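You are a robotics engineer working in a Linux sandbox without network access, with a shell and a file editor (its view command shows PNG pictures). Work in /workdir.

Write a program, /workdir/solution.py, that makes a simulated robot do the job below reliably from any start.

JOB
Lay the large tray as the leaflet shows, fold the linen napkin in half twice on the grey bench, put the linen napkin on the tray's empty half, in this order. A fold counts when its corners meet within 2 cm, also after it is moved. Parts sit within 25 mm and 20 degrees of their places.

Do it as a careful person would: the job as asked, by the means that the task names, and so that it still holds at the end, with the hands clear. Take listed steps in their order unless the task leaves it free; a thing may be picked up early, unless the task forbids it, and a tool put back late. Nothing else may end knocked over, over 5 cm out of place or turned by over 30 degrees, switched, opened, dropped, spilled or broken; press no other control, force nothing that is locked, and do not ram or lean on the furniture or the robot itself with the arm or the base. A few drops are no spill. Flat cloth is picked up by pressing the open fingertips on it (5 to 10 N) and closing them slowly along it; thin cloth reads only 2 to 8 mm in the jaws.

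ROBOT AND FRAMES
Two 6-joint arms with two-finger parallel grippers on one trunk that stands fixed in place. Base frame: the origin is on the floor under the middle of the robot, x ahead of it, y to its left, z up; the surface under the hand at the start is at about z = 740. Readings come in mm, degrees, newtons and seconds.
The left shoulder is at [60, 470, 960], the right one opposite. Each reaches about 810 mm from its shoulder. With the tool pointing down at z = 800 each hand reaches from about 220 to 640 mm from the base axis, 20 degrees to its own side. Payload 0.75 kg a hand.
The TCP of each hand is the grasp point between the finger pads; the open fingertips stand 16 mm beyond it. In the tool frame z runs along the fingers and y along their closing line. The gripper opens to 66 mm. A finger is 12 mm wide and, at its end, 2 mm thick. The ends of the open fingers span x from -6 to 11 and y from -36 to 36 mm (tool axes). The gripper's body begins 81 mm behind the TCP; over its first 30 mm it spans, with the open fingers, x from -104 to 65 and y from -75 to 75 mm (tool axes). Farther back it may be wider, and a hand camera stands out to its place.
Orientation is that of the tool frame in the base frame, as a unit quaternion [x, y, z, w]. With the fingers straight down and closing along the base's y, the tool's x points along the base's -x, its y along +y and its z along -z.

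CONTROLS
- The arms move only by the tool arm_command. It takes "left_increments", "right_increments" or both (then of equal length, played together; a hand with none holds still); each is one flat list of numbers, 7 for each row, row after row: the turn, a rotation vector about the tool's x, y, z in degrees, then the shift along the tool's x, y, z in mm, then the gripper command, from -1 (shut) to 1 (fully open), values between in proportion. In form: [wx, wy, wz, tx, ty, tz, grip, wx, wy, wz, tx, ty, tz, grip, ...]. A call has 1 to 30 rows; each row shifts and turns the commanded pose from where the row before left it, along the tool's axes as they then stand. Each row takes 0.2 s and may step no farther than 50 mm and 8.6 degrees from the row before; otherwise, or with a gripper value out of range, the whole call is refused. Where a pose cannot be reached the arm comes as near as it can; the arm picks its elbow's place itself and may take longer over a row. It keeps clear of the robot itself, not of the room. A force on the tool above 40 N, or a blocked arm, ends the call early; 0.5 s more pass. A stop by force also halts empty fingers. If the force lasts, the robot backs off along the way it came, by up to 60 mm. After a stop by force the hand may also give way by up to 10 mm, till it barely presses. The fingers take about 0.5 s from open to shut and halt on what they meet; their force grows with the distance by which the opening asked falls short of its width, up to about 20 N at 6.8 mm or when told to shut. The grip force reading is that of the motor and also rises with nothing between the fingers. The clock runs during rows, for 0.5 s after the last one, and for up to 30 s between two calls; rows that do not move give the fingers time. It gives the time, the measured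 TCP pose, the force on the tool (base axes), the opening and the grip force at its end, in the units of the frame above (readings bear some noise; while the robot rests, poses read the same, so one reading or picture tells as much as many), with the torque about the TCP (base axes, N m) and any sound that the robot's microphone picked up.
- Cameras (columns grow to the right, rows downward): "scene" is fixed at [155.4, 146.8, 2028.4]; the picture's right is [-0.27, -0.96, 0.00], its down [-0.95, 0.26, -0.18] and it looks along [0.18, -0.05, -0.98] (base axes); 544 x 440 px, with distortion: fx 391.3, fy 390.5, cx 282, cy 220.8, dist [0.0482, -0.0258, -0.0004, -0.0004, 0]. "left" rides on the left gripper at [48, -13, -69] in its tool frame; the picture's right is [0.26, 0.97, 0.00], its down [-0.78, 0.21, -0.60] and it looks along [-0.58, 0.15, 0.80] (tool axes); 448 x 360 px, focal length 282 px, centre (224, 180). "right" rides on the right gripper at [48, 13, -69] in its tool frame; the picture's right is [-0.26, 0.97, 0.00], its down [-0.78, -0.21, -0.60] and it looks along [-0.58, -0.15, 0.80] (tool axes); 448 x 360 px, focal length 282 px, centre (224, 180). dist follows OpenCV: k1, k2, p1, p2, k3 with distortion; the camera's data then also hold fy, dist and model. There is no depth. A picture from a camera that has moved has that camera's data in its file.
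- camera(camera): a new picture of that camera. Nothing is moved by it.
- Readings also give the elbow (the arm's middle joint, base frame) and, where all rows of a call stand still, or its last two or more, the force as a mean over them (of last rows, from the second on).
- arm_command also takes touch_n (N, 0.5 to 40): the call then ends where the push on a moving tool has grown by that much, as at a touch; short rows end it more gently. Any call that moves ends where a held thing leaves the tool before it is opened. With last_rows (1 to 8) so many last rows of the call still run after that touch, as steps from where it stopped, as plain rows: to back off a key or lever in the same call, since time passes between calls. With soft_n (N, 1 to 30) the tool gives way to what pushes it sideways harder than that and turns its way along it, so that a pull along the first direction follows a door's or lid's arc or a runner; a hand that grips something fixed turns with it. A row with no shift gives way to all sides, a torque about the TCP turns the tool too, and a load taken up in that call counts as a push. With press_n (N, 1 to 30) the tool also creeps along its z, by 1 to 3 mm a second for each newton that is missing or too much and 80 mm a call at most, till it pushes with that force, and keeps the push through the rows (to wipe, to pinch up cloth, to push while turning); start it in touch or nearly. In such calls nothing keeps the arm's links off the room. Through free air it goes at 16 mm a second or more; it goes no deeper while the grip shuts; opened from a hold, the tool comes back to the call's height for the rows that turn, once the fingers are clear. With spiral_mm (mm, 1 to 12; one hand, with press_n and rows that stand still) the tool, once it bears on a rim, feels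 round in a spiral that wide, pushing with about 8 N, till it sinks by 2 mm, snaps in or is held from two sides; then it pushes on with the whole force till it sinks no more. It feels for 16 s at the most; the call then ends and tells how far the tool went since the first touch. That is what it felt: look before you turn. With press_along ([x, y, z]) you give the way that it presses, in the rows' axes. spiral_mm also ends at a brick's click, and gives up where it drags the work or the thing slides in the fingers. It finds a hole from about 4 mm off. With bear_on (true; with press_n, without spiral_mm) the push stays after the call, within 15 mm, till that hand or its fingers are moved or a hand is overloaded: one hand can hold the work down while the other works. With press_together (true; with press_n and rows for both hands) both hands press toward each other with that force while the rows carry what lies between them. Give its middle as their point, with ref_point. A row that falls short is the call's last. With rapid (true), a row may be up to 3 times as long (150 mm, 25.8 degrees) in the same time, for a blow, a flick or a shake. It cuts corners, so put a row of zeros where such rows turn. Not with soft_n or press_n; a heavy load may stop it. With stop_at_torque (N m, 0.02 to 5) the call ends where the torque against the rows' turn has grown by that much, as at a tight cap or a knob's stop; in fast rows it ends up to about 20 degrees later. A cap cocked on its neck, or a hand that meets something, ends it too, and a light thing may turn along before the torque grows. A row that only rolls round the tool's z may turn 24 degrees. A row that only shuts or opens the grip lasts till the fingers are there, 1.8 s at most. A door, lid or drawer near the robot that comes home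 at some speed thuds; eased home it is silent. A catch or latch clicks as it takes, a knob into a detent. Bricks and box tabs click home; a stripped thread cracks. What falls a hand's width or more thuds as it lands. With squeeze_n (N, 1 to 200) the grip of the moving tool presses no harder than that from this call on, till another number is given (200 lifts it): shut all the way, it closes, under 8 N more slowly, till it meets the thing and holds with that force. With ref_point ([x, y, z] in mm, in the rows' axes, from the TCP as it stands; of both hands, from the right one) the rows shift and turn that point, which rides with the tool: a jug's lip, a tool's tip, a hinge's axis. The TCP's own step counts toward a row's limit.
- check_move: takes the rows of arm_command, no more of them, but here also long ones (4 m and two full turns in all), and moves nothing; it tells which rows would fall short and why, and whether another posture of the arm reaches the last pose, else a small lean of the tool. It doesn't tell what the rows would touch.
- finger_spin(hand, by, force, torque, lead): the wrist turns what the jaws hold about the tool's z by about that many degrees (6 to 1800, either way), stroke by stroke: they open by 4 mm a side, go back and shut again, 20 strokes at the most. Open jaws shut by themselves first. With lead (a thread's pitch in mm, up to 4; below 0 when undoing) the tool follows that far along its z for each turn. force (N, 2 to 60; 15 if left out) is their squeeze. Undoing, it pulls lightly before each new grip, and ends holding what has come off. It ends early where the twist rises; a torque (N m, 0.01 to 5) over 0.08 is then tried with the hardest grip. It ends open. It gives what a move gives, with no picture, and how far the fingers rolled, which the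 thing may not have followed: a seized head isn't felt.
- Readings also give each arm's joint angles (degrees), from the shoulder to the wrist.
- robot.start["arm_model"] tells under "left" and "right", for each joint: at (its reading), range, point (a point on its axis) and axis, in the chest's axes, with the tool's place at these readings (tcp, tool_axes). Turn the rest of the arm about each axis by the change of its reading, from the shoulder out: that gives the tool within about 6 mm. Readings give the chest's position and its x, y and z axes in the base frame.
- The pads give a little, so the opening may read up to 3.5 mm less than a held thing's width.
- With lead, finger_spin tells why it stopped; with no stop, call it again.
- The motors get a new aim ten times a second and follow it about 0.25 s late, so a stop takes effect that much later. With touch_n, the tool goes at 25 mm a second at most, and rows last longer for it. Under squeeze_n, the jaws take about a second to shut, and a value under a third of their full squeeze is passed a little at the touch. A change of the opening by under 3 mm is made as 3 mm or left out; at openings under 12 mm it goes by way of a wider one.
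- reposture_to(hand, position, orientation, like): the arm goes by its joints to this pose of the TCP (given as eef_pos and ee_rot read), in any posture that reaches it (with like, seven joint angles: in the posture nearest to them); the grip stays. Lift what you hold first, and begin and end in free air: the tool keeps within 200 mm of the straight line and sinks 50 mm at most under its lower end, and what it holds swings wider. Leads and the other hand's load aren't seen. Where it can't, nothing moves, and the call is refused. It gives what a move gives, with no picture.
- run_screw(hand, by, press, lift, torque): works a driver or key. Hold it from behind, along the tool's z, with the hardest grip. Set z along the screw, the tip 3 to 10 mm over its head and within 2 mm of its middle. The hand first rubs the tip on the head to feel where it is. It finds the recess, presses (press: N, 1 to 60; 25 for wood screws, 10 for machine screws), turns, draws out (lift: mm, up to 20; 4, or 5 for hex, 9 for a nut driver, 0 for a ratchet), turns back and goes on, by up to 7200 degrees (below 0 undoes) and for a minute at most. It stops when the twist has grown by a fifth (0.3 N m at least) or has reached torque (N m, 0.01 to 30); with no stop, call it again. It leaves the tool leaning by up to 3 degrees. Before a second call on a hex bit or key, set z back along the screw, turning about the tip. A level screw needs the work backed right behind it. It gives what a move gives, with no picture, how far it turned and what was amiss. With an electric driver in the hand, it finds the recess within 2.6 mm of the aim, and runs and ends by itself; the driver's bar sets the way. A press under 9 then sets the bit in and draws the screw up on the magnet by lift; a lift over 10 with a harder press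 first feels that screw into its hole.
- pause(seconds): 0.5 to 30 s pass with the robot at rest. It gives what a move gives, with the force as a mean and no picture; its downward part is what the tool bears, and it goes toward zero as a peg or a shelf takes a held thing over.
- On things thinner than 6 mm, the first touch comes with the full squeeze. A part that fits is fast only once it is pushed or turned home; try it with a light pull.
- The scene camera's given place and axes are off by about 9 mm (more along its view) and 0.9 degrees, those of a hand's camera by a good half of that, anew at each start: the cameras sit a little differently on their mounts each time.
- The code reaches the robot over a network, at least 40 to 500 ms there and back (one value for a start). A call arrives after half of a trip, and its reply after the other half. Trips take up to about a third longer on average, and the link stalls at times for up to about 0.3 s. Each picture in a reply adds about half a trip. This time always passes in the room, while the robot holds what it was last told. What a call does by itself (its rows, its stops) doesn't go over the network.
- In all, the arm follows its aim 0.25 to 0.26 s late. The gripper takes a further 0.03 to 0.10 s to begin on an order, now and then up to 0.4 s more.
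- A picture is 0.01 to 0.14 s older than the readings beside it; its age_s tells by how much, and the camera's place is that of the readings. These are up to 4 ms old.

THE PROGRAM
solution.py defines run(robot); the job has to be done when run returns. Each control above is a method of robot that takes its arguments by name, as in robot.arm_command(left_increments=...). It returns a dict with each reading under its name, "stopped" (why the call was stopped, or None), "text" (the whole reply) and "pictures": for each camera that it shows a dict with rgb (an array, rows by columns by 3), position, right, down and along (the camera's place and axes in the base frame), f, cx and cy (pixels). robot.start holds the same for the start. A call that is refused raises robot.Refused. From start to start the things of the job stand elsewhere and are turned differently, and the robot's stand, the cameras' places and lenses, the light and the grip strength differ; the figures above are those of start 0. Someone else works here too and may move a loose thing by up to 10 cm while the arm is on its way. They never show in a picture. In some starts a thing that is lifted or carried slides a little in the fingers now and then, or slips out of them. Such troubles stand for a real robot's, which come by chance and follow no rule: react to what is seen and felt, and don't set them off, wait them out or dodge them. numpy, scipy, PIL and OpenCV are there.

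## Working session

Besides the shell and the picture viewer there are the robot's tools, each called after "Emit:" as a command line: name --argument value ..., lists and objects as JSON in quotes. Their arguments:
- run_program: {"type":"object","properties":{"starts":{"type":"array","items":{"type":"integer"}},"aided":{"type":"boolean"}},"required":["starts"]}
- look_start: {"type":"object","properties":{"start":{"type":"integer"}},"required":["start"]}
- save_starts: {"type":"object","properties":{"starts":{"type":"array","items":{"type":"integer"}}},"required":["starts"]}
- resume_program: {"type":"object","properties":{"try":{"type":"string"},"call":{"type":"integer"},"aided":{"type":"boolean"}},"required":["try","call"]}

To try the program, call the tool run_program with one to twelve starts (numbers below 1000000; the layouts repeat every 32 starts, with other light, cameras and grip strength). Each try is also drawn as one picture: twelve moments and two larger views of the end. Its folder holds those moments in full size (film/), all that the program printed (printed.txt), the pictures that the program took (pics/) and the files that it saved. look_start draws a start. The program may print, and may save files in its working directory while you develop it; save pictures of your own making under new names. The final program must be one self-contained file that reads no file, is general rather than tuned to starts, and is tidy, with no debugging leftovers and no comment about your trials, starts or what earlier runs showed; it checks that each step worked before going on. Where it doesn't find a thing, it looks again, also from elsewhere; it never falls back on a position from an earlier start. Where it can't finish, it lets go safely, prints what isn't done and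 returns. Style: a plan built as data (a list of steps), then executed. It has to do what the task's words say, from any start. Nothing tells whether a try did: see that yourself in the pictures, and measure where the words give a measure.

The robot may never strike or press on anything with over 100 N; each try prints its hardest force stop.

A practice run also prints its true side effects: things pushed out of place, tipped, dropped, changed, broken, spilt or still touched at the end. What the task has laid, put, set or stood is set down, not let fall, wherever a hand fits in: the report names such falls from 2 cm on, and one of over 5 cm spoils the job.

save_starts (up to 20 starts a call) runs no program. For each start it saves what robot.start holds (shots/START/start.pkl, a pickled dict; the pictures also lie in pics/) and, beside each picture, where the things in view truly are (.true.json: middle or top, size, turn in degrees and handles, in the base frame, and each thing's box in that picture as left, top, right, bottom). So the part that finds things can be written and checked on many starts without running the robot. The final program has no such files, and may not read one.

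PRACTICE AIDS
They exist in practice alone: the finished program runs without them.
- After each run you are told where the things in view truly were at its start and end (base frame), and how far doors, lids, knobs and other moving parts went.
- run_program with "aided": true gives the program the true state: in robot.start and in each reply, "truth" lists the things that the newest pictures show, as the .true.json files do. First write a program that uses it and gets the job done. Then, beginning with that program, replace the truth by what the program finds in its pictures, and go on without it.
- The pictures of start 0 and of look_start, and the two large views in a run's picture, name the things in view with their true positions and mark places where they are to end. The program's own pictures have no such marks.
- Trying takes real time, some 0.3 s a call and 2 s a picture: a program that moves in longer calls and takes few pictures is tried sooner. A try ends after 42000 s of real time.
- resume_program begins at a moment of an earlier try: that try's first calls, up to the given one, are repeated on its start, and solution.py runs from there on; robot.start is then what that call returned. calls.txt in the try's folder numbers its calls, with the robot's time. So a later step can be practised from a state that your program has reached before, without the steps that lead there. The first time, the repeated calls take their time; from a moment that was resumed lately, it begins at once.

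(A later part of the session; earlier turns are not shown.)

```bash
cd /workdir && cat src/a_base.py
```

```text
"""Lays the coffee tray as the leaflet shows, folds the napkin in half twice and puts it on the tray's empty half.

Lengths are in mm, angles in degrees. A pose is a pair (position, axes) in the base frame, whose axes are the columns
of a rotation matrix. The job itself is the list of steps in make_plan, at the end of this file.
"""

import copy

import cv2
import numpy as np
from scipy import ndimage
from scipy.optimize import least_squares
from scipy.spatial.distance import pdist
from scipy.spatial.transform import Rotation

X, Y, Z = np.eye(3)
BENCH_Z = 740.0
NAPKIN_SIDE = 280.0
TIP = 16.0  # from the grasp point to the fingertips
FRICTION = np.array([0.15, 0.9, 0.42, 0.15, 0.2, 0.12])  # degrees by which each joint trails its aim
STIFFNESS = np.array([2.5, 3.4, 4.8, 2.0, 3.0, 2.0])  # N m for each degree
ENOUGH = 9.0  # the ease beyond which a pose gets no better


class Trouble(Exception):
    """A step cannot go on as planned."""


# Geometry

def vec(*values):
    return np.array(values, float)


def unit(v):
    return v / np.linalg.norm(v, axis=-1, keepdims=True)


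def spin(axis, degrees):
    """Rotation matrices about a unit axis; both may be arrays."""
    cross = np.cross(np.eye(3), axis[..., None, :])
    angle = np.radians(degrees)[..., None, None]
    return np.eye(3) + np.sin(angle) * cross + (1 - np.cos(angle)) * (cross @ cross)


def turn(rotation_vector):
    return Rotation.from_rotvec(np.radians(rotation_vector)).as_matrix()


def turn_of(matrix):
    return np.degrees(Rotation.from_matrix(matrix).as_rotvec())


def heading(v):
    return np.degrees(np.arctan2(v[..., 1], v[..., 0]))


def polar(degrees):
    a = np.radians(degrees)
    return np.stack([np.cos(a), np.sin(a), np.zeros_like(a)], -1)


def wrap(degrees, period=360.0):
    return (degrees + period / 2) % period - period / 2


def at_height(point, z):
    return point * (X + Y) + Z * z


def gap(a, b):
    """Distance as seen from above."""
    return np.linalg.norm((a - b)[..., :2], axis=-1)


def tool(yaw, pitch=0.0, roll=0.0):
    """Fingers down, swung by pitch toward the heading yaw, then rolled about themselves."""
    return spin(Z, yaw) @ spin(Y, 180 - pitch) @ spin(Z, roll)


def combos(*ranges):
    """Every combination of the values, as one flat array for each range."""
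    return [v.ravel() for v in np.meshgrid(*[np.array(r, float) for r in ranges], indexing="ij")]


def row_count(start, end, step, swing):
    shift, angle = np.linalg.norm(end[0] - start[0]), np.linalg.norm(turn_of(start[1].T @ end[1]))
    return int(np.ceil(max(shift / step, angle / swing, 1)))


def between(start, end, count):
    """Evenly spaced poses after the start, up to the end."""
    whole = turn_of(start[1].T @ end[1])
    return [(start[0] + (end[0] - start[0]) * t, start[1] @ turn(whole * t)) for t in np.arange(1, count + 1) / count]


class View:
    """A picture together with its camera's lens and place."""

    def __init__(self, picture):
        self.rgb = np.asarray(picture["rgb"], np.float32)
        self.origin = np.array(picture["position"], float)
        u, _, vt = np.linalg.svd(np.column_stack([picture["right"], picture["down"], picture["along"]]))
        self.axes = u @ vt
        self.lens = np.array([[picture["f"], 0, picture["cx"] - 0.5],
                              [0, picture.get("fy", picture["f"]), picture["cy"] - 0.5], [0, 0, 1.0]])
        self.distortion = np.array(picture.get("dist", np.zeros(5)), float)
        self.colours = colours(self.rgb)

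    def placed(self, origin, axes):
        view = copy.copy(self)
        view.origin, view.axes = origin, axes
        return view

    def shifted(self, change):
        return self.placed(self.origin + change[:3], turn(change[3:6]) @ self.axes)

    def project(self, points):
        q = (points - self.origin) @ self.axes
        depth = np.maximum(q[..., 2], 1.0)
        x, y = q[..., 0] / depth, q[..., 1] / depth
        k1, k2, p1, p2, k3 = self.distortion
        r = np.minimum(x * x + y * y, 1.5)
        scale = 1 + r * (k1 + r * (k2 + r * k3))
        u = x * scale + 2 * p1 * x * y + p2 * (r + 2 * x * x)
        v = y * scale + 2 * p2 * x * y + p1 * (r + 2 * y * y)
        return np.stack([u, v], -1) * self.lens.diagonal()[:2] + self.lens[:2, 2]

    def rays(self, pixels):
        pixels = np.asarray(pixels, float)
        flat = cv2.undistortPoints(pixels.reshape(-1, 1, 2), self.lens, self.distortion).reshape(pixels.shape)
        return np.concatenate([flat, np.ones(pixels.shape[:-1] + (1,))], -1) @ self.axes.T

    def onto(self, pixels, z):
        rays = self.rays(pixels)
        return self.origin + rays * ((z - self.origin[2]) / rays[..., 2:])


def sample(image, pixels):
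    """The image's values at the pixels; NaN outside of it."""
    flat = np.clip(pixels, -9999, 9999).astype(np.float32).reshape(-1, 1, 2)
    values = [cv2.remap(image.astype(np.float32), part, None, cv2.INTER_LINEAR, borderValue=(np.nan,) * 3)
              for part in np.array_split(flat, len(flat) // 30000 + 1)]
    return np.concatenate(values).reshape(pixels.shape[:-1] + image.shape[2:])


class Block:
    """An upright box with rounded corners that the hands keep away from."""

    def __init__(self, centre, yaw, size, top, radius=0.0, hollow=False):
        self.centre, self.axes, self.top, self.radius = centre, spin(Z, yaw), top, radius
        self.half, self.hollow = np.array(size) / 2 - radius, hollow

    def beside(self, points):
        """Distance as seen from above; below 0 inside."""
        dx, dy = points[..., 0] - self.centre[0], points[..., 1] - self.centre[1]
        u, v = (np.abs(dx * self.axes[0, k] + dy * self.axes[1, k]) - self.half[k] for k in (0, 1))
        return np.sqrt(np.maximum(u, 0) ** 2 + np.maximum(v, 0) ** 2) + np.minimum(np.maximum(u, v), 0) - self.radius

    def distance(self, points):
        return np.maximum(self.beside(points), points[..., 2] - self.top)


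PLATFORM = Block(vec(-115, 0, 0), 0, (600, 1300), 842)


def hull(position, axes, opening=66.0):
    """Points on the outside of a hand: both fingers first, then the body, the camera and the wrist."""
    fingers = [(x * (1 + back / 50), side * (opening / 2 + 3 + min(back / 2, 40)), TIP - back)
               for back in (0, 20, 45, 70) for x in (-6, 11) for side in (-1, 1)]
    rail = [(x, y, z) for x in (-30, 30) for y in (-75, -40, 0, 40, 75) for z in (-81, -115)]
    cameras = [(x, y, z) for x, front in ((65, -62), (-65, -81), (-104, -81))
               for y in (-30, 0, 30) for z in (front, -140)]
    wrist = [(x, y, -200) for x in (-45, 45) for y in (-45, 45)]
    return position[..., None, :] + np.array(fingers + rail + cameras + wrist) @ np.swapaxes(axes, -1, -2)


def clearance(position, axes, blocks, opening=66.0):
    """How near a hand at these poses comes to the blocks; the fingers may reach the bench and into hollow blocks."""
    points = hull(position, axes, opening)
    middle, lowest = points.mean(-2), points[..., 2].min(-1)
    gaps = np.array(points[..., 16:, 2].min(-1) - BENCH_Z)
    for block in (PLATFORM, *blocks):
        near = (block.beside(middle) < 200) & (lowest < block.top + 40)
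        gaps[near] = np.minimum(gaps[near], block.distance(points[near][:, 16 * block.hollow:]).min(-1))
    return gaps


def ease(arm, position, axes, blocks, opening=66.0):
    """How comfortably poses are reached, in degrees of slack or halves of millimetres of spare room."""
    return np.minimum(arm.slack(position, axes), clearance(position, axes, blocks, opening) / 2)


# The robot

class Arm:
    """One arm: its kinematics, its calibration, what it was told and what it reads."""

    def __init__(self, name, start):
        self.name = name
        self.side = 1.0 if name == "left" else -1.0
        model = start["arm_model"][name]
        points = np.array(model["point"])
        self.shoulder = points[1] + start["chest position"]
        upper = points[3] - points[1]
        self.upper = np.linalg.norm(upper)
        self.forearm = np.linalg.norm(points[5] - points[3])
        self.hand = np.linalg.norm(model["tcp"] - points[5])
        self.bend = np.degrees(np.arctan2(upper @ np.cross(model["axis"][1], Z), upper[2])) - model["at"][1]
        self.limits = np.delete(model["range"], 2, axis=0)
        self.errors, self.lean, self.push = np.zeros(12), np.zeros(6), 0.0
        self.read(start)
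        self.aim, self.grip = self.reading, 1.0
        camera = View(start["pictures"][name])
        self.mount = self.reading[1].T @ (camera.origin - self.reading[0]), self.reading[1].T @ camera.axes

    def read(self, reply):
        name = self.name
        self.reading = vec(*reply[name + "_eef_pos"]), Rotation.from_quat(reply[name + "_ee_rot"]).as_matrix()
        self.angles = np.delete(reply[name + "_joint angles"], 2)
        self.width, self.grip_force = reply[name + "_width"], reply[name + "_finger_force"]
        self.force = np.array(reply.get(name + "_mean force", reply[name + "_contact_force"]))  # dev

    def pose_at(self, q):
        """The tool's position and axes at these joint angles."""
        q = np.moveaxis(q, -1, 0)
        swing = spin(Z, -self.side * q[0])
        upper, forearm = swing @ spin(Y, q[1] + self.bend), swing @ spin(Y, q[1] + q[2])
        axes = forearm @ spin(Z, -self.side * q[3]) @ spin(Y, q[4]) @ spin(Z, -self.side * q[5])
        wrist = self.shoulder + upper[..., 2] * self.upper + forearm[..., 2] * self.forearm
        return wrist + axes[..., 2] * self.hand, axes

    def joints(self, position, axes):
        """Joint angles for tool poses; too far away, those of the arm stretched out toward them."""
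        wrist = position - self.hand * axes[..., 2] - self.shoulder
        span, swing = np.linalg.norm(wrist, axis=-1), heading(wrist)
        lean = np.degrees(np.arccos(wrist[..., 2] / span))

        def corner(near, far):
            return np.degrees(np.arccos(np.clip((near ** 2 + span ** 2 - far ** 2) / (2 * near * span), -1, 1)))
        up, fore = lean - corner(self.upper, self.forearm), lean + corner(self.forearm, self.upper)
        m = np.swapaxes(spin(Z, swing) @ spin(Y, fore), -1, -2) @ axes
        pitch = np.degrees(np.arccos(np.clip(m[..., 2, 2], -1, 1)))
        roll = heading(m[..., 2, :] * vec(-1, 1, 0))
        return np.stack([-self.side * swing, up - self.bend, fore - up + self.bend,
                         -self.side * heading(m[..., 2]), pitch, -self.side * roll], -1)

    def slack(self, position, axes):
        """Degrees left to the nearest joint limit or singular posture at these poses; below 0 out of reach."""
        q = self.joints(position, axes) - self.errors[:6]
        singular = np.stack([(q[..., 2] - self.bend - 12) / 2, q[..., 4] - 8, 120 - abs(q[..., 3])], -1)
        return np.concatenate([q - self.limits[:, 0], self.limits[:, 1] - q, singular], -1).min(-1)

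    def corrected(self, pose, q, offsets):
        """The pose to which the joint offsets move a pose that is read at the angles q."""
        p0, axes0 = self.pose_at(q)
        p1, axes1 = self.pose_at(q + offsets)
        return pose[0] + p1 - p0, axes1 @ axes0.T @ pose[1]

    @property
    def pose(self):
        """Where the tool really is."""
        return self.corrected(self.reading, self.angles, self.errors[:6])

    def aim_for(self, q):
        """The aim that brings the joints to rest at the readings q, against their friction, pushing down as set."""
        levers = (self.pose_at(q)[0] - self.pose_at(q + np.eye(6))[0])[:, 2] / np.radians(1000)
        return self.pose_at(q + self.lean * FRICTION + self.push * levers / STIFFNESS)

    def aims_along(self, poses):
        """The present aim, then those that take the tool through the poses."""
        aims, before = [self.aim], self.joints(*self.reading)
        for pose in poses:
            q = self.joints(*pose) - self.errors[:6]
            self.lean = np.clip(self.lean + wrap(q - before) / 0.15, -1, 1)
            aims.append(self.aim_for(q))
            before = q
        return aims

    def settle(self):
        """Reckons the present aim from where the arm has come to rest."""
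        self.aim = self.aim_for(self.joints(*self.reading))

    def mounted(self, view, errors):
        """The view of the hand's camera in the tool frame."""
        return view.placed(self.mount[0] + errors[6:9], turn(errors[9:12]) @ self.mount[1])

    def calibrated(self, view, q, errors):
        """The view of the hand's camera, put where it really was."""
        axes = view.axes @ self.mount[1].T
        position, axes = self.corrected((view.origin - axes @ self.mount[0], axes), q, errors[:6])
        view = self.mounted(view, errors)
        return view.placed(position + axes @ view.origin, axes @ view.axes)


class Rig:
    """Both arms and the cameras, driven in calibrated base coordinates."""

    def __init__(self, robot):
        self.robot = robot
        self.left, self.right = Arm("left", robot.start), Arm("right", robot.start)
        self.arms = self.left, self.right
        self.scene_error = np.zeros(6)
        self.reply = robot.start  # dev

    def other(self, arm):
        return self.left if arm is self.right else self.right

    def send(self, rows, **options):
        """Plays rows of (position, axes, grip) as the arms' aims; returns why it stopped, if it did."""
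        for first in range(0, len(next(iter(rows.values()))), 30):
            increments = {}
            for arm, poses in rows.items():
                numbers = []
                for position, axes, grip in poses[first:first + 30]:
                    numbers += [*turn_of(arm.aim[1].T @ axes), *(arm.aim[1].T @ (position - arm.aim[0])), grip]
                    arm.aim, arm.grip = (position, axes), grip
                increments[arm.name + "_increments"] = [round(float(n), 5) for n in numbers]
            reply = self.robot.arm_command(**increments, **options)
            self.reply = reply  # dev
            for arm in self.arms:
                arm.read(reply)
            stopped = reply["stopped"] or next((key for key in reply if "out of reach" in key), None)
            if stopped:
                for arm in rows:
                    arm.aim = arm.reading
                return stopped
        return None

    def follow(self, paths, step=30.0, swing=6.0, rest=1, touching=False, **options):
        """Moves the arms together through their lists of (position, axes), at most step mm and swing degrees a row."""
        poses = {arm: [arm.pose] for arm in paths}
        for k in range(len(next(iter(paths.values())))):
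            legs = {arm: (poses[arm][-1], path[k]) for arm, path in paths.items()}
            count = max(row_count(*leg, step, swing) for leg in legs.values())
            for arm, leg in legs.items():
                poses[arm] += between(*leg, count)
        aims = {arm: arm.aims_along(poses[arm][1:]) for arm in paths}
        rows = {arm: [] for arm in paths}
        for k in range(1, len(next(iter(aims.values())))):
            count = max(row_count(aims[arm][k - 1], aims[arm][k], 48, 8.3) for arm in paths)
            for arm in paths:
                rows[arm] += [(*pose, arm.grip) for pose in between(aims[arm][k - 1], aims[arm][k], count)]
        stopped = self.send({arm: rows[arm] + rows[arm][-1:] * rest for arm in paths}, **options)
        if rest and not touching:
            for arm in paths:
                arm.settle()
        return stopped

    def move(self, arm, position, axes=None, **options):
        return self.follow({arm: [(position, arm.pose[1] if axes is None else axes)]}, **options)

    def travel(self, goals, blocks=(), rest=1):
        """Swings the hands through free air to these poses, arching over what is in the way."""
        t = np.linspace(0, 1, 13)[1:, None]
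        arches = np.sqrt(4 * t * (1 - t)) * vec(0, -1, 0, 0, 0, 0) * vec(0, 6, 12, 20, 30)[:, None, None]
        paths = {}
        for arm, goal in goals.items():
            start, end = arm.joints(*arm.pose), arm.joints(*goal)
            positions, axes = arm.pose_at(start + (end - start) * t + arches)
            room = np.minimum(clearance(positions, axes, blocks), positions[..., 2] - BENCH_Z - TIP)[:, :-1].min(1)
            best = np.argmax(np.minimum(room, 35) - np.arange(len(room)))
            paths[arm] = list(zip(positions[best], axes[best]))
        return self.follow(paths, step=45.0, swing=8.0, rest=rest)

    def jaws(self, arms, *widths, rest=2, **options):
        """Takes the fingers through these openings in mm, one a row."""
        grips = [np.clip(width / 33.0 - 1, -1, 1) for width in (*widths, *widths[-1:] * rest)]
        return self.send({arm: [(*arm.aim, grip) for grip in grips] for arm in arms}, **options)

    def picture(self, name):
        return View(self.robot.camera(camera=name)["pictures"][name])

    def look(self, arm=None):
        """A new calibrated view from a hand's camera, or from the scene camera."""
        if arm is None:
            return self.picture("scene").shifted(self.scene_error)
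        return arm.calibrated(self.picture(arm.name), arm.angles, arm.errors)
```

```bash
cd /workdir && cat src/b_see.py src/c_things.py
```

```text
# Reading pictures

def ramp(values, low, high):
    return np.clip((values - low) / (high - low), 0, 1)


def closed(image, size):
    """The image with its dark gaps filled where they are narrower than size pixels."""
    disc = cv2.getStructuringElement(cv2.MORPH_ELLIPSE, (size, size))
    return cv2.morphologyEx(image.astype(np.float32), cv2.MORPH_CLOSE, disc)


def largest(mask):
    """The mask's largest connected part."""
    parts = ndimage.label(mask)[0]
    return parts == np.bincount(parts.ravel(), mask.ravel()).argmax()


def colours(rgb):
    """How green, maroon, wooden, light and like a bright line each pixel is; NaN where the robot hides the view."""
    level = np.log(cv2.GaussianBlur(rgb, (0, 0), 0.6) + 4)
    light, tint = level.mean(2), level[..., ::2] - level[..., 1:2]
    plain = (np.linalg.norm(tint, axis=2) < 0.2) & (light > 4.4)
    plain |= not plain.any()
    red, blue = np.moveaxis(tint - np.median(tint[plain], axis=0), 2, 0)
    hidden = ndimage.binary_opening((light < 4.0) & (np.hypot(red, blue) < 0.16), iterations=2)
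    unstriped, lines = closed(light, 11), light + closed(-light, 11)
    maps = {"green": ramp(-red - 0.4 * blue, 0.1, 0.3), "maroon": ramp(red, 0.15, 0.35) * ramp(blue, -0.15, 0),
            "wood": ramp(red - 0.5 * blue, 0.15, 0.35), "light": light * 4, "line": ramp(lines, 0.02, 0.1),
            "cloth": np.maximum(unstriped, np.percentile(light[plain], 15)) * 4}
    maps["glaze"] = maps["light"] * (closed(maps["green"], 9) > 0.5)
    hidden = ndimage.binary_dilation(hidden, iterations=2)
    return {name: np.where(hidden, np.nan, values) for name, values in maps.items()}


def grid(centre, reach, cell, z):
    xs, ys = (np.arange(-(r // cell), r // cell + 1) * cell + c for c, r in zip(centre[:2], np.broadcast_to(reach, 2)))
    return np.stack([*np.meshgrid(xs, ys, indexing="ij"), np.full((len(xs), len(ys)), z)], -1).reshape(-1, 3)


def rectangle(length, width, z=0.0):
    return vec((1, 1, 1), (-1, 1, 1), (-1, -1, 1), (1, -1, 1)) * vec(length / 2, width / 2, z)


def sides(corners, count, face=Z):
    """Points on the sides of a polygon that runs counter-clockwise round its face, and the ways out of it there."""
    ends = np.roll(corners, -1, axis=0)
    t = (np.arange(count)[:, None] + 0.5) / count
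    points = corners[:, None] * (1 - t) + ends[:, None] * t
    return points.reshape(-1, 3), np.repeat(np.cross(unit(ends - corners), face), count, axis=0)


def circle(radius, z):
    out = polar(np.arange(0, 360, 10.0))
    return out * radius + Z * z, out


def contrast(view, colour, insides, outsides):
    """By how much, from -1 to 1, the colour is stronger at the first points than at the second."""
    inside, outside = (sample(view.colours[colour], view.project(points)) for points in (insides, outsides))
    return np.nan_to_num(np.clip(inside - outside, -1, 1))


def fit(view, edges, places, yaws, step, slop):
    """Score, place and heading with which edges, given as (points, ways out, colour, weight), match the view best."""
    def score(places, yaw, depth):
        total = 0
        for points, outs, colour, weight in edges:
            shifts = (0, -depth - 6) if colour == "line" else (-depth, depth)
            ends = (places[:, None] + (points + outs * shift) @ spin(Z, yaw).T for shift in shifts)
            total += weight * contrast(view, colour, *ends).mean(1)
        return total / sum(abs(edge[3]) for edge in edges)

    def best(places, yaws, depth):
        scores = np.array([score(places, yaw, depth) for yaw in yaws])
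        yaw, place = np.unravel_index(scores.argmax(), scores.shape)
        return scores.max(), places[place], yaws[yaw]

    places = places[np.isfinite(sample(view.rgb, view.project(places[:, None] + edges[0][0][::4]))[..., 0]).any(1)]
    if not len(places):
        return 0.0, None, None
    _, place, yaw = best(places, yaws, step)
    pixel, turns = np.linalg.norm(place - view.origin) / view.lens[0, 0], np.ptp(yaws[:2]) * vec(0, -1, 1, -2, 2)
    for scale in 0.5 ** np.arange(1, 5):
        _, place, yaw = best(grid(place, 2.1 * step * scale, step * scale, place[2]),
                             np.unique(yaw + turns * scale), max(step * scale, 0.8 * pixel, slop / 2))
    return score(place[None], yaw, max(slop, 1.5 * pixel))[0], place, yaw


class Trace:
    """Where, within reach pixels of an outline, the brightness falls most steeply from its left to its right."""

    def __init__(self, view, brightness, points, tangents, reach):
        pixels = view.project(points)
        ahead = unit(view.project(points + tangents) - pixels + 1e-9)
        self.normals = np.stack([-ahead[:, 1], ahead[:, 0]], 1)
        offsets = np.arange(-reach - 1, reach + 1.01, 0.25)
        profile = sample(brightness, pixels[:, None] + offsets[:, None] * self.normals[:, None])
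        fall = np.nan_to_num((profile[:, :-8] - profile[:, 8:]) / np.nan_to_num(profile).max(1, keepdims=True).clip(1))
        peak = fall.argmax(1)
        self.pixels = pixels + offsets[4:-4][peak, None] * self.normals
        self.good = (fall.max(1) > 0.065) & (peak > 0) & (peak < fall.shape[1] - 1)

    def misfit(self, view, points):
        return ((view.project(points) - self.pixels) * self.normals).sum(1)[self.good]


def register(view, brightness, points, tangents, reach, play=(20, 20, 20, 2, 2, 2)):
    """The view, moved by about play till an outline up to reach mm off lies on its edges, and their trace."""
    change, reach = np.zeros(6), reach * view.lens[0, 0] / np.linalg.norm(points.mean(0) - view.origin)
    for pixels in (max(4, reach), max(4, reach / 2), max(3, reach / 4), 2):
        trace = Trace(view.shifted(change), brightness, points, tangents, pixels)
        change = least_squares(lambda x: np.r_[trace.misfit(view.shifted(x), points), x / play],
                               change, loss="soft_l1", f_scale=0.4).x
    trace.good[trace.good] = np.abs(trace.misfit(view.shifted(change), points)) < 1.2
    return view.shifted(change), trace


# The things: how they look, what room they take and where they can be held

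def in_frame(poses, centre, yaw):
    """Takes poses from the own frame of a thing at this place into the base frame."""
    frame = spin(Z, yaw)
    return centre + (frame @ poses[0][..., None])[..., 0], frame @ poses[1]


def stages(*poses):
    """Joins the hover, near, hold and lifted poses of some holds, which are given by their fingertips."""
    tips, axes = (np.stack(np.broadcast_arrays(*part), 1) for part in zip(*poses))
    return tips - axes[..., 2] * TIP, axes


class Thing:
    """Something on the bench: the middle of its foot and its heading, once it has been seen.

    A thing is searched for in steps of step mm and at the headings yaws. One that is carried also names the jaws'
    opening to take it, their parting to let go, their squeeze, the widths that they read with it, the radius that it
    needs on its way (girth) and how near to its place it has to sit (tolerance).
    """

    centre, yaw = None, 0.0
    rounding, hollow = 0.0, False  # its corners' radius, and whether fingers may reach into it
    symmetry, free_turn = 180, 0  # the turn after which it looks the same, and the turn that does not matter
    least, slop = 0.4, 2.5  # the score at which it counts as seen, and how far its edges may be off
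    distance, pitches = 280, (0, -15, 15)  # from where a hand looks at it
    last_look = 0  # the stage of a hold from which the hand sees it for the last time
    dock, touch = 0, 24  # how far from the front it comes to its place, and the force that ends its way down

    def looks(self):
        return [self.edges()]

    def find(self, view, around, reach):
        """Score, foot and heading of what looks most like the thing within reach of a point."""
        places, yaws = grid(around, reach, self.step, around[2]), np.array(self.yaws, float)
        fits = [fit(view, edges, places, yaws, self.step, self.slop) for edges in self.looks()]
        return max(fits, key=lambda found: found[0])

    def see(self, view, around, reach, level):
        """Takes the thing's place from a view, if it shows clearly there; level gives the height that it stands on."""
        score, centre, yaw = self.find(view, at_height(around, level(around)), reach)
        note("see", self.name, score, centre, yaw)  # dev
        if score < self.least:
            return False
        if level(centre) != centre[2]:
            _, centre, yaw = self.find(view, at_height(centre, level(centre)), 2 * self.step)
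        self.centre = centre
        if len(self.yaws) > 1:
            self.yaw += wrap(yaw - self.yaw, self.symmetry)
        return True

    def still_there(self, view):
        score, centre, _ = self.find(view, self.centre, 115)
        note("hover", self.name, score, centre - self.centre if score else None)  # dev
        return score > 0.08 and gap(centre, self.centre) < 9

    def sits(self, goal, yaw, leeway):
        askew = abs(wrap(self.yaw - yaw, self.symmetry))
        note("bring", self.name, self.centre, self.yaw, "goal", goal, "off", gap(self.centre, goal), askew)  # dev
        return gap(self.centre, goal) < self.tolerance + leeway and askew <= max(11 + leeway, self.free_turn)

    def blocks(self):
        return [Block(self.centre, self.yaw, self.size, self.centre[2] + self.height, self.rounding, self.hollow)]


class Leaflet(Thing):
    name, size, height, step, yaws, least = "leaflet", (195, 420), 265, 16, range(-24, 25, 4), 0.36
    distance, pitches, slop = 520, (25, 10, 35), 14

    def edges(self):
        """A white sheet that leans back and shows six pictures of the tray."""
        face, foot = spin(Y, -63.0), -X * self.size[0] / 2

        def patch(up, left, height, width, count):
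            return sides(foot + (rectangle(height, width) + vec(up, left, 0)) @ face.T, count, face[:, 2])
        pictures = [patch(up, left, 56, 112, 2) for up in (62, 185) for left in (-135, 0, 135)]
        return [(*patch(148, 0, 297, 420, 8), "light", 1), (*map(np.concatenate, zip(*pictures)), "wood", 3)]

    def blocks(self):
        return [Block(self.centre + polar(self.yaw) * 17 * k, self.yaw, (195 - 34 * k, 420), BENCH_Z + 67 * (k + 1))
                for k in range(4)]


class Tray(Thing):
    name, size, height, rounding, hollow, floor = "tray", (266, 381), 16, 70, True, 8
    step, yaws, distance = 14, range(-90, 90, 6), 400

    def edges(self):
        quarter = vec((132, 35, 15), (128, 110, 15), (120, 137, 15), (95, 158, 15), (80, 178, 15), (55, 188, 15))
        half = np.r_[quarter, quarter[::-1] * vec(-1, 1, 1)]
        return [(*sides(np.r_[half, half * vec(-1, -1, 1)], 2), "wood", 1)]

    def spot(self, right, back):
        """A point on the tray's floor, given from its middle."""
        return self.centre + spin(Z, self.yaw) @ vec(back, -right, self.floor)


class Saucer(Thing):
    name, size, height, rounding, well = "saucer", (153, 153), 21, 76, 7
    step, yaws, symmetry, free_turn, least, distance = 10, [0], 30, 180, 0.35, 300
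    opening, parting, squeeze, widths, tolerance, girth = 30, 24, 200, (1, 16), 11, 76

    def edges(self):
        return [(*circle(74, 20), "green", 1)]

    def holds(self, laid=False):
        """One finger slides in under the rim; once lifted, the hand swings down so that the saucer hangs level."""
        around, roll, pitch = combos(range(0, 360, 15), (-90, 90), (50, 42))
        out, axes = polar(around), tool(around + 180, pitch, roll)
        tips = out * 64 + Z * 5.2 + tool(around + 180, pitch + 90)[..., 2] * self.opening / 2
        return stages((tips + out * 50 + Z * 55, axes), (tips + out * 17 + Z * (11 if laid else 3), axes), (tips, axes),
                      (tips + Z * 42, tool(around + 180, 64, roll))), (pitch - 50) / 4


class Cup(Thing):
    name, size, height, rounding = "cup", (104, 104), 63, 52
    step, yaws, symmetry, least, pitches, last_look = 6, [0], 360, 0.38, (-12, 18, 0), 1
    opening, parting, squeeze, widths, tolerance, girth, touch = 36, 24, 200, (1, 12), 9, 56, 8

    def looks(self):
        """The white rim stands out from a dark ground; over white cloth it does so only from the shaded inside."""
        rim = [(*circle(50, 62.5), "line", 4), (*circle(52, 61), "light", 1), (*circle(52, 61), "green", -1)]
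        return rim, [*rim, (*circle(47.5, 62), "light", -3)]

    def see(self, view, *where):
        """The cup counts as seen only with its handle, whose heading is the cup's."""
        if not super().see(view, *where):
            return False
        yaws, bow = np.arange(0, 360.0, 2), np.radians(np.arange(-90, 91, 15))
        ring = np.c_[68 + 13 * np.cos(bow), 0 * bow, 37 + 14 * np.sin(bow)]
        points = [self.centre + ring @ np.swapaxes(spin(Z, yaws + aside), 1, 2) for aside in (0, -16, 16)]
        scores = sum(contrast(view, "glaze", points[0], beside).mean(1) for beside in points[1:]) / 2
        scores = ndimage.gaussian_filter1d(scores, 1.5, mode="wrap")
        yaw = wrap(yaws[scores.argmax()])
        clear = scores.max() > scores[np.abs(wrap(yaws - yaw)) > 20].max() + 0.2
        note("handle", scores.max(), yaw, clear)  # dev
        if clear:
            self.yaw = yaw
        return clear

    def blocks(self):
        handle = Block(self.centre + polar(self.yaw) * 65, self.yaw, (40, 14), self.centre[2] + 56, 7)
        return [*super().blocks(), handle]

    def holds(self, laid=False):
        """The wall is pinched just under the rim, away from the handle."""
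        around, roll, skew = combos(range(45, 316, 15), (-90, 90), (-66, -52, -36, -18, 0, 18, 36, 52, 66))
        axes, steep = (tool(around + 180, 13, roll) @ spin(Y, angle) for angle in (skew, np.clip(skew, -36, 36)))
        tips = polar(around) * 47.5 + Z * 55 + axes[..., 2] * TIP
        return stages((tips - steep[..., 2] * 75, axes), (tips - steep[..., 2] * 32, axes), (tips, axes),
                      (tips + Z * (68 if laid else 46), axes)), -np.abs(skew) / 18


class Holder(Thing):
    name, size, height = "sugar holder", (40, 64), 24


class Sachet(Thing):
    """Its heading runs through its face while it stands in the holder, and along its length once it lies."""

    name, standing = "sugar sachet", True
    step, yaws, least, distance, pitches = 6, range(-90, 90, 12), 0.45, 260, (5, 20, -10)
    opening, parting, squeeze, widths, tolerance, girth, dock = 66, 58, 5, (42, 54), 13, 44, 35

    def __init__(self, holder):
        self.holder = holder

    size = property(lambda self: (6, 50) if self.standing else (72, 50))
    height = property(lambda self: 77 if self.standing else 5)
    hollow = property(lambda self: not self.standing)

    def edges(self):
        if not self.standing:
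            return [(*sides(rectangle(*self.size, 3), 8), "maroon", 1)]
        points, outs = sides(vec((0, -25, 24), (0, 25, 24), (0, 25, 77), (0, -25, 77)), 8, X)
        return [(points[12:28], outs[12:28], "maroon", 2), (*sides(rectangle(*self.holder.size, 8), 5), "green", 1)]

    def see(self, view, around, reach, level):
        """It is looked for as it was last known, standing or lying, and then the other way."""
        for _ in range(2):
            if super().see(view, around, reach, level):
                if self.standing:
                    self.holder.centre, self.holder.yaw = self.centre, self.yaw
                return True
            self.standing = not self.standing
        return False

    def holds(self, laid=False):
        """It is held by its side edges near one end, so that it can swing flat between the fingertips."""
        end, roll, pitch, skew, lean = combos((0, 180), (0, 180), range(5, 56, 10), (0, -10, 10, -20, 20), (25, 35))
        if self.standing and not laid:
            axes = spin(X, skew) @ tool(end, pitch, roll)
            tips, lift = Z * (63 - np.abs(skew[:, None]) * 0.4) + axes[..., 2] * 6, 42
        else:
            axes = tool(end, -lean, roll)
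            tips, lift = polar(end) * 20 + Z * 4.5, 50
        fingers = axes[..., 2]
        liking = -np.abs(pitch + lean - 70) / 20 - np.abs(skew) / 5
        return stages(*((tips + shift, axes) for shift in (-fingers * 75, -fingers * 30, 0, Z * lift))), liking


class Napkin(Thing):
    """Its own y points to an open edge; once it is folded twice, its own x points to the second crease."""

    name, size, height, folds, slides = "napkin", (NAPKIN_SIDE, NAPKIN_SIDE), 8, 0, 0
    step, least, slop, distance, pitches = 12, 0.5, 7, 400, (-15, 0, -15)
    sizes = [size], [(NAPKIN_SIDE, 122), (NAPKIN_SIDE, 100)], [(124, 124), (102, 124), (124, 102), (102, 102)]

    symmetry = property(lambda self: 180 if self.folds == 1 else 90)
    yaws = property(lambda self: self.yaw + np.arange(-self.symmetry / 2, self.symmetry / 2, 5))

    def edges(self):
        return [(*sides(rectangle(*self.size, 1), 12), "cloth", 1)]

    def outline(self, centre, yaw):
        """The corners of the napkin's ideal shape at a place."""
        return centre + rectangle(*self.size, 0.5 + self.folds) @ spin(Z, yaw).T

    @staticmethod
    def brightness(view):
        return np.exp(view.colours["cloth"] / 4)

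    def see(self, view, *where):
        """It is looked for in narrower sizes too, since the creases take up more or less of the cloth."""
        for self.size in self.sizes[self.folds]:
            if super().see(view, *where) and self.measure(view):
                return True
        return False

    def measure(self, view):
        """Finds the corners that it really has, its rim where that lies flat and the middles of two opposite sides."""
        corners = ideal = self.outline(self.centre, self.yaw)
        scale = view.lens[0, 0] / self.distance
        for reach in (14, 7, 4):
            points, outs = sides(corners, 20)
            trace = Trace(view, self.brightness(view), points, np.cross(Z, outs), reach * scale)
            rim = view.onto(trace.pixels, ideal[0, 2])

            def moved(x):
                return ideal + np.c_[x.reshape(4, 2), np.zeros(4)]

            def misfit(x):
                points, outs = sides(moved(x), 20)
                return np.r_[((points - rim) * outs).sum(1)[trace.good], x / 30, (pdist(moved(x)) - pdist(ideal)) / 12]
            corners = moved(least_squares(misfit, (corners - ideal)[:, :2].ravel(), loss="soft_l1").x)
        to_creases = ((corners[3] - rim) @ polar(self.yaw + vec(-90, 0)).T)[:, :self.folds]
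        flat = trace.good & (to_creases > 42).all(1)
        self.corners, self.rim, self.tangents = corners, rim[flat], np.cross(Z, outs)[flat]
        if self.folds == 2:
            self.centre, self.yaw = at_height(corners.mean(0), self.centre[2]), heading(corners[3] - corners[1]) + 45
        self.waist = np.median(np.where(trace.good[:, None], rim, points).reshape(4, 20, 3)[::2, 7:13], axis=1)
        note("corners", corners[:, :2].round(1).tolist(), trace.good.reshape(4, -1).sum(1))  # dev
        return trace.good.reshape(4, -1).sum(1).min() > 4 and flat.sum() > 9

    def shortfall(self, corners):
        """By how much these corners lie nearer together than those of the flat napkin."""
        return np.max(pdist(rectangle(*self.size)) - pdist(corners))

    def extremes(self, view):
        """The four outermost points of the cloth, however rumpled it is, in the order of its corners."""
        points = grid(self.centre, 260, 2.0, BENCH_Z).reshape(261, 261, 3)
        light = sample(view.colours["cloth"], view.project(points))
        bright = light > np.nanpercentile(light, (50, 92)) @ (0.4, 0.6)
        cloth = points[largest(ndimage.binary_opening(bright, iterations=3))]
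        ways = polar(self.yaw + np.arange(15, 76, 10)[:, None] + np.arange(0, 360, 90))
        return max(cloth[np.argmax(ways @ cloth.T, axis=2)], key=lambda c: np.cross(c[2] - c[0], c[3] - c[1])[2])

    def as_seen(self, view, point):
        """Where a hand that has this view finds a point of the napkin; None if the napkin no longer lies there."""
        play = 20, 20, 3, 0.05, 0.05, 0.5
        shifted, trace = register(view, self.brightness(view), self.rim, self.tangents, 10, play)
        seen = at_height(view.origin + view.axes @ shifted.axes.T @ (point - shifted.origin), point[2])
        note("as seen", seen - point, int(trace.good.sum()), len(self.rim))  # dev
        return seen if trace.good.sum() > 9 and gap(seen, point) < 7 else None

    def tips(self, view):
        """The two layers' corners that lie farthest apart, or None; the outline shows some, the stripes the top one."""
        corner, outward = self.corners[1], polar(self.yaw + 135)
        points = grid(corner, 76, 0.5, corner[2] - 1).reshape(305, 305, 3)
        hidden = np.isnan(view.colours["light"])[..., None]
        rgb = sample(np.where(hidden, np.nan, cv2.GaussianBlur(view.rgb, (0, 0), 0.6)), view.project(points))
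        white, red = rgb.min(2), np.log((rgb[..., 0] + 4) / (rgb[..., 1] + 4))
        beside, shown, away = self.blocks()[0].beside(points), np.isfinite(white), gap(points, corner)
        inside, outside = shown & (beside < -8) & (away < 75), shown & (beside > 12) & (away < 54)
        if min(inside.sum(), outside.sum()) < 500 or shown[away < 34].mean() < 0.8:
            return None
        bright = white > (np.median(white[inside]) + np.percentile(white[outside], 75)) / 2
        cloth = ndimage.binary_fill_holes(closed(largest(bright & (away < 72)), 7))
        share = ndimage.gaussian_filter(np.where(shown, cloth, np.nan), 6, truncate=2)
        tips, ahead = points[cloth & (share < 0.425) & (away < 36)], np.where(cloth, points @ outward, -np.inf)
        on_free_edge = cloth & (share < 0.46) & (away < 60) & ((points - corner) @ polar(self.yaw) < 12)
        strays = points[on_free_edge & (ahead == ndimage.maximum_filter(ahead, 19))]
        inside &= ndimage.binary_erosion(closed(bright, 15), iterations=12, border_value=1)
        if not inside.any():
            return None
        parts = ndimage.label(inside & (red > np.percentile(red[inside], (50, 98)).mean()))[0]
        stripes = points[(parts > 0) & (np.bincount(parts.ravel())[parts] > 200)]
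        if not len(tips) or not len(stripes):
            return None
        top = stripes[np.argmax(stripes @ outward)] + outward * 30.5
        tips = np.r_[tips[tips @ outward > np.max(tips @ outward) - 13], strays, [top]]
        self.dbg = points[cloth & ~ndimage.binary_erosion(cloth)]  # dev
        return tips[list(np.unravel_index(gap(tips[:, None], tips).argmax(), (len(tips),) * 2))]
```

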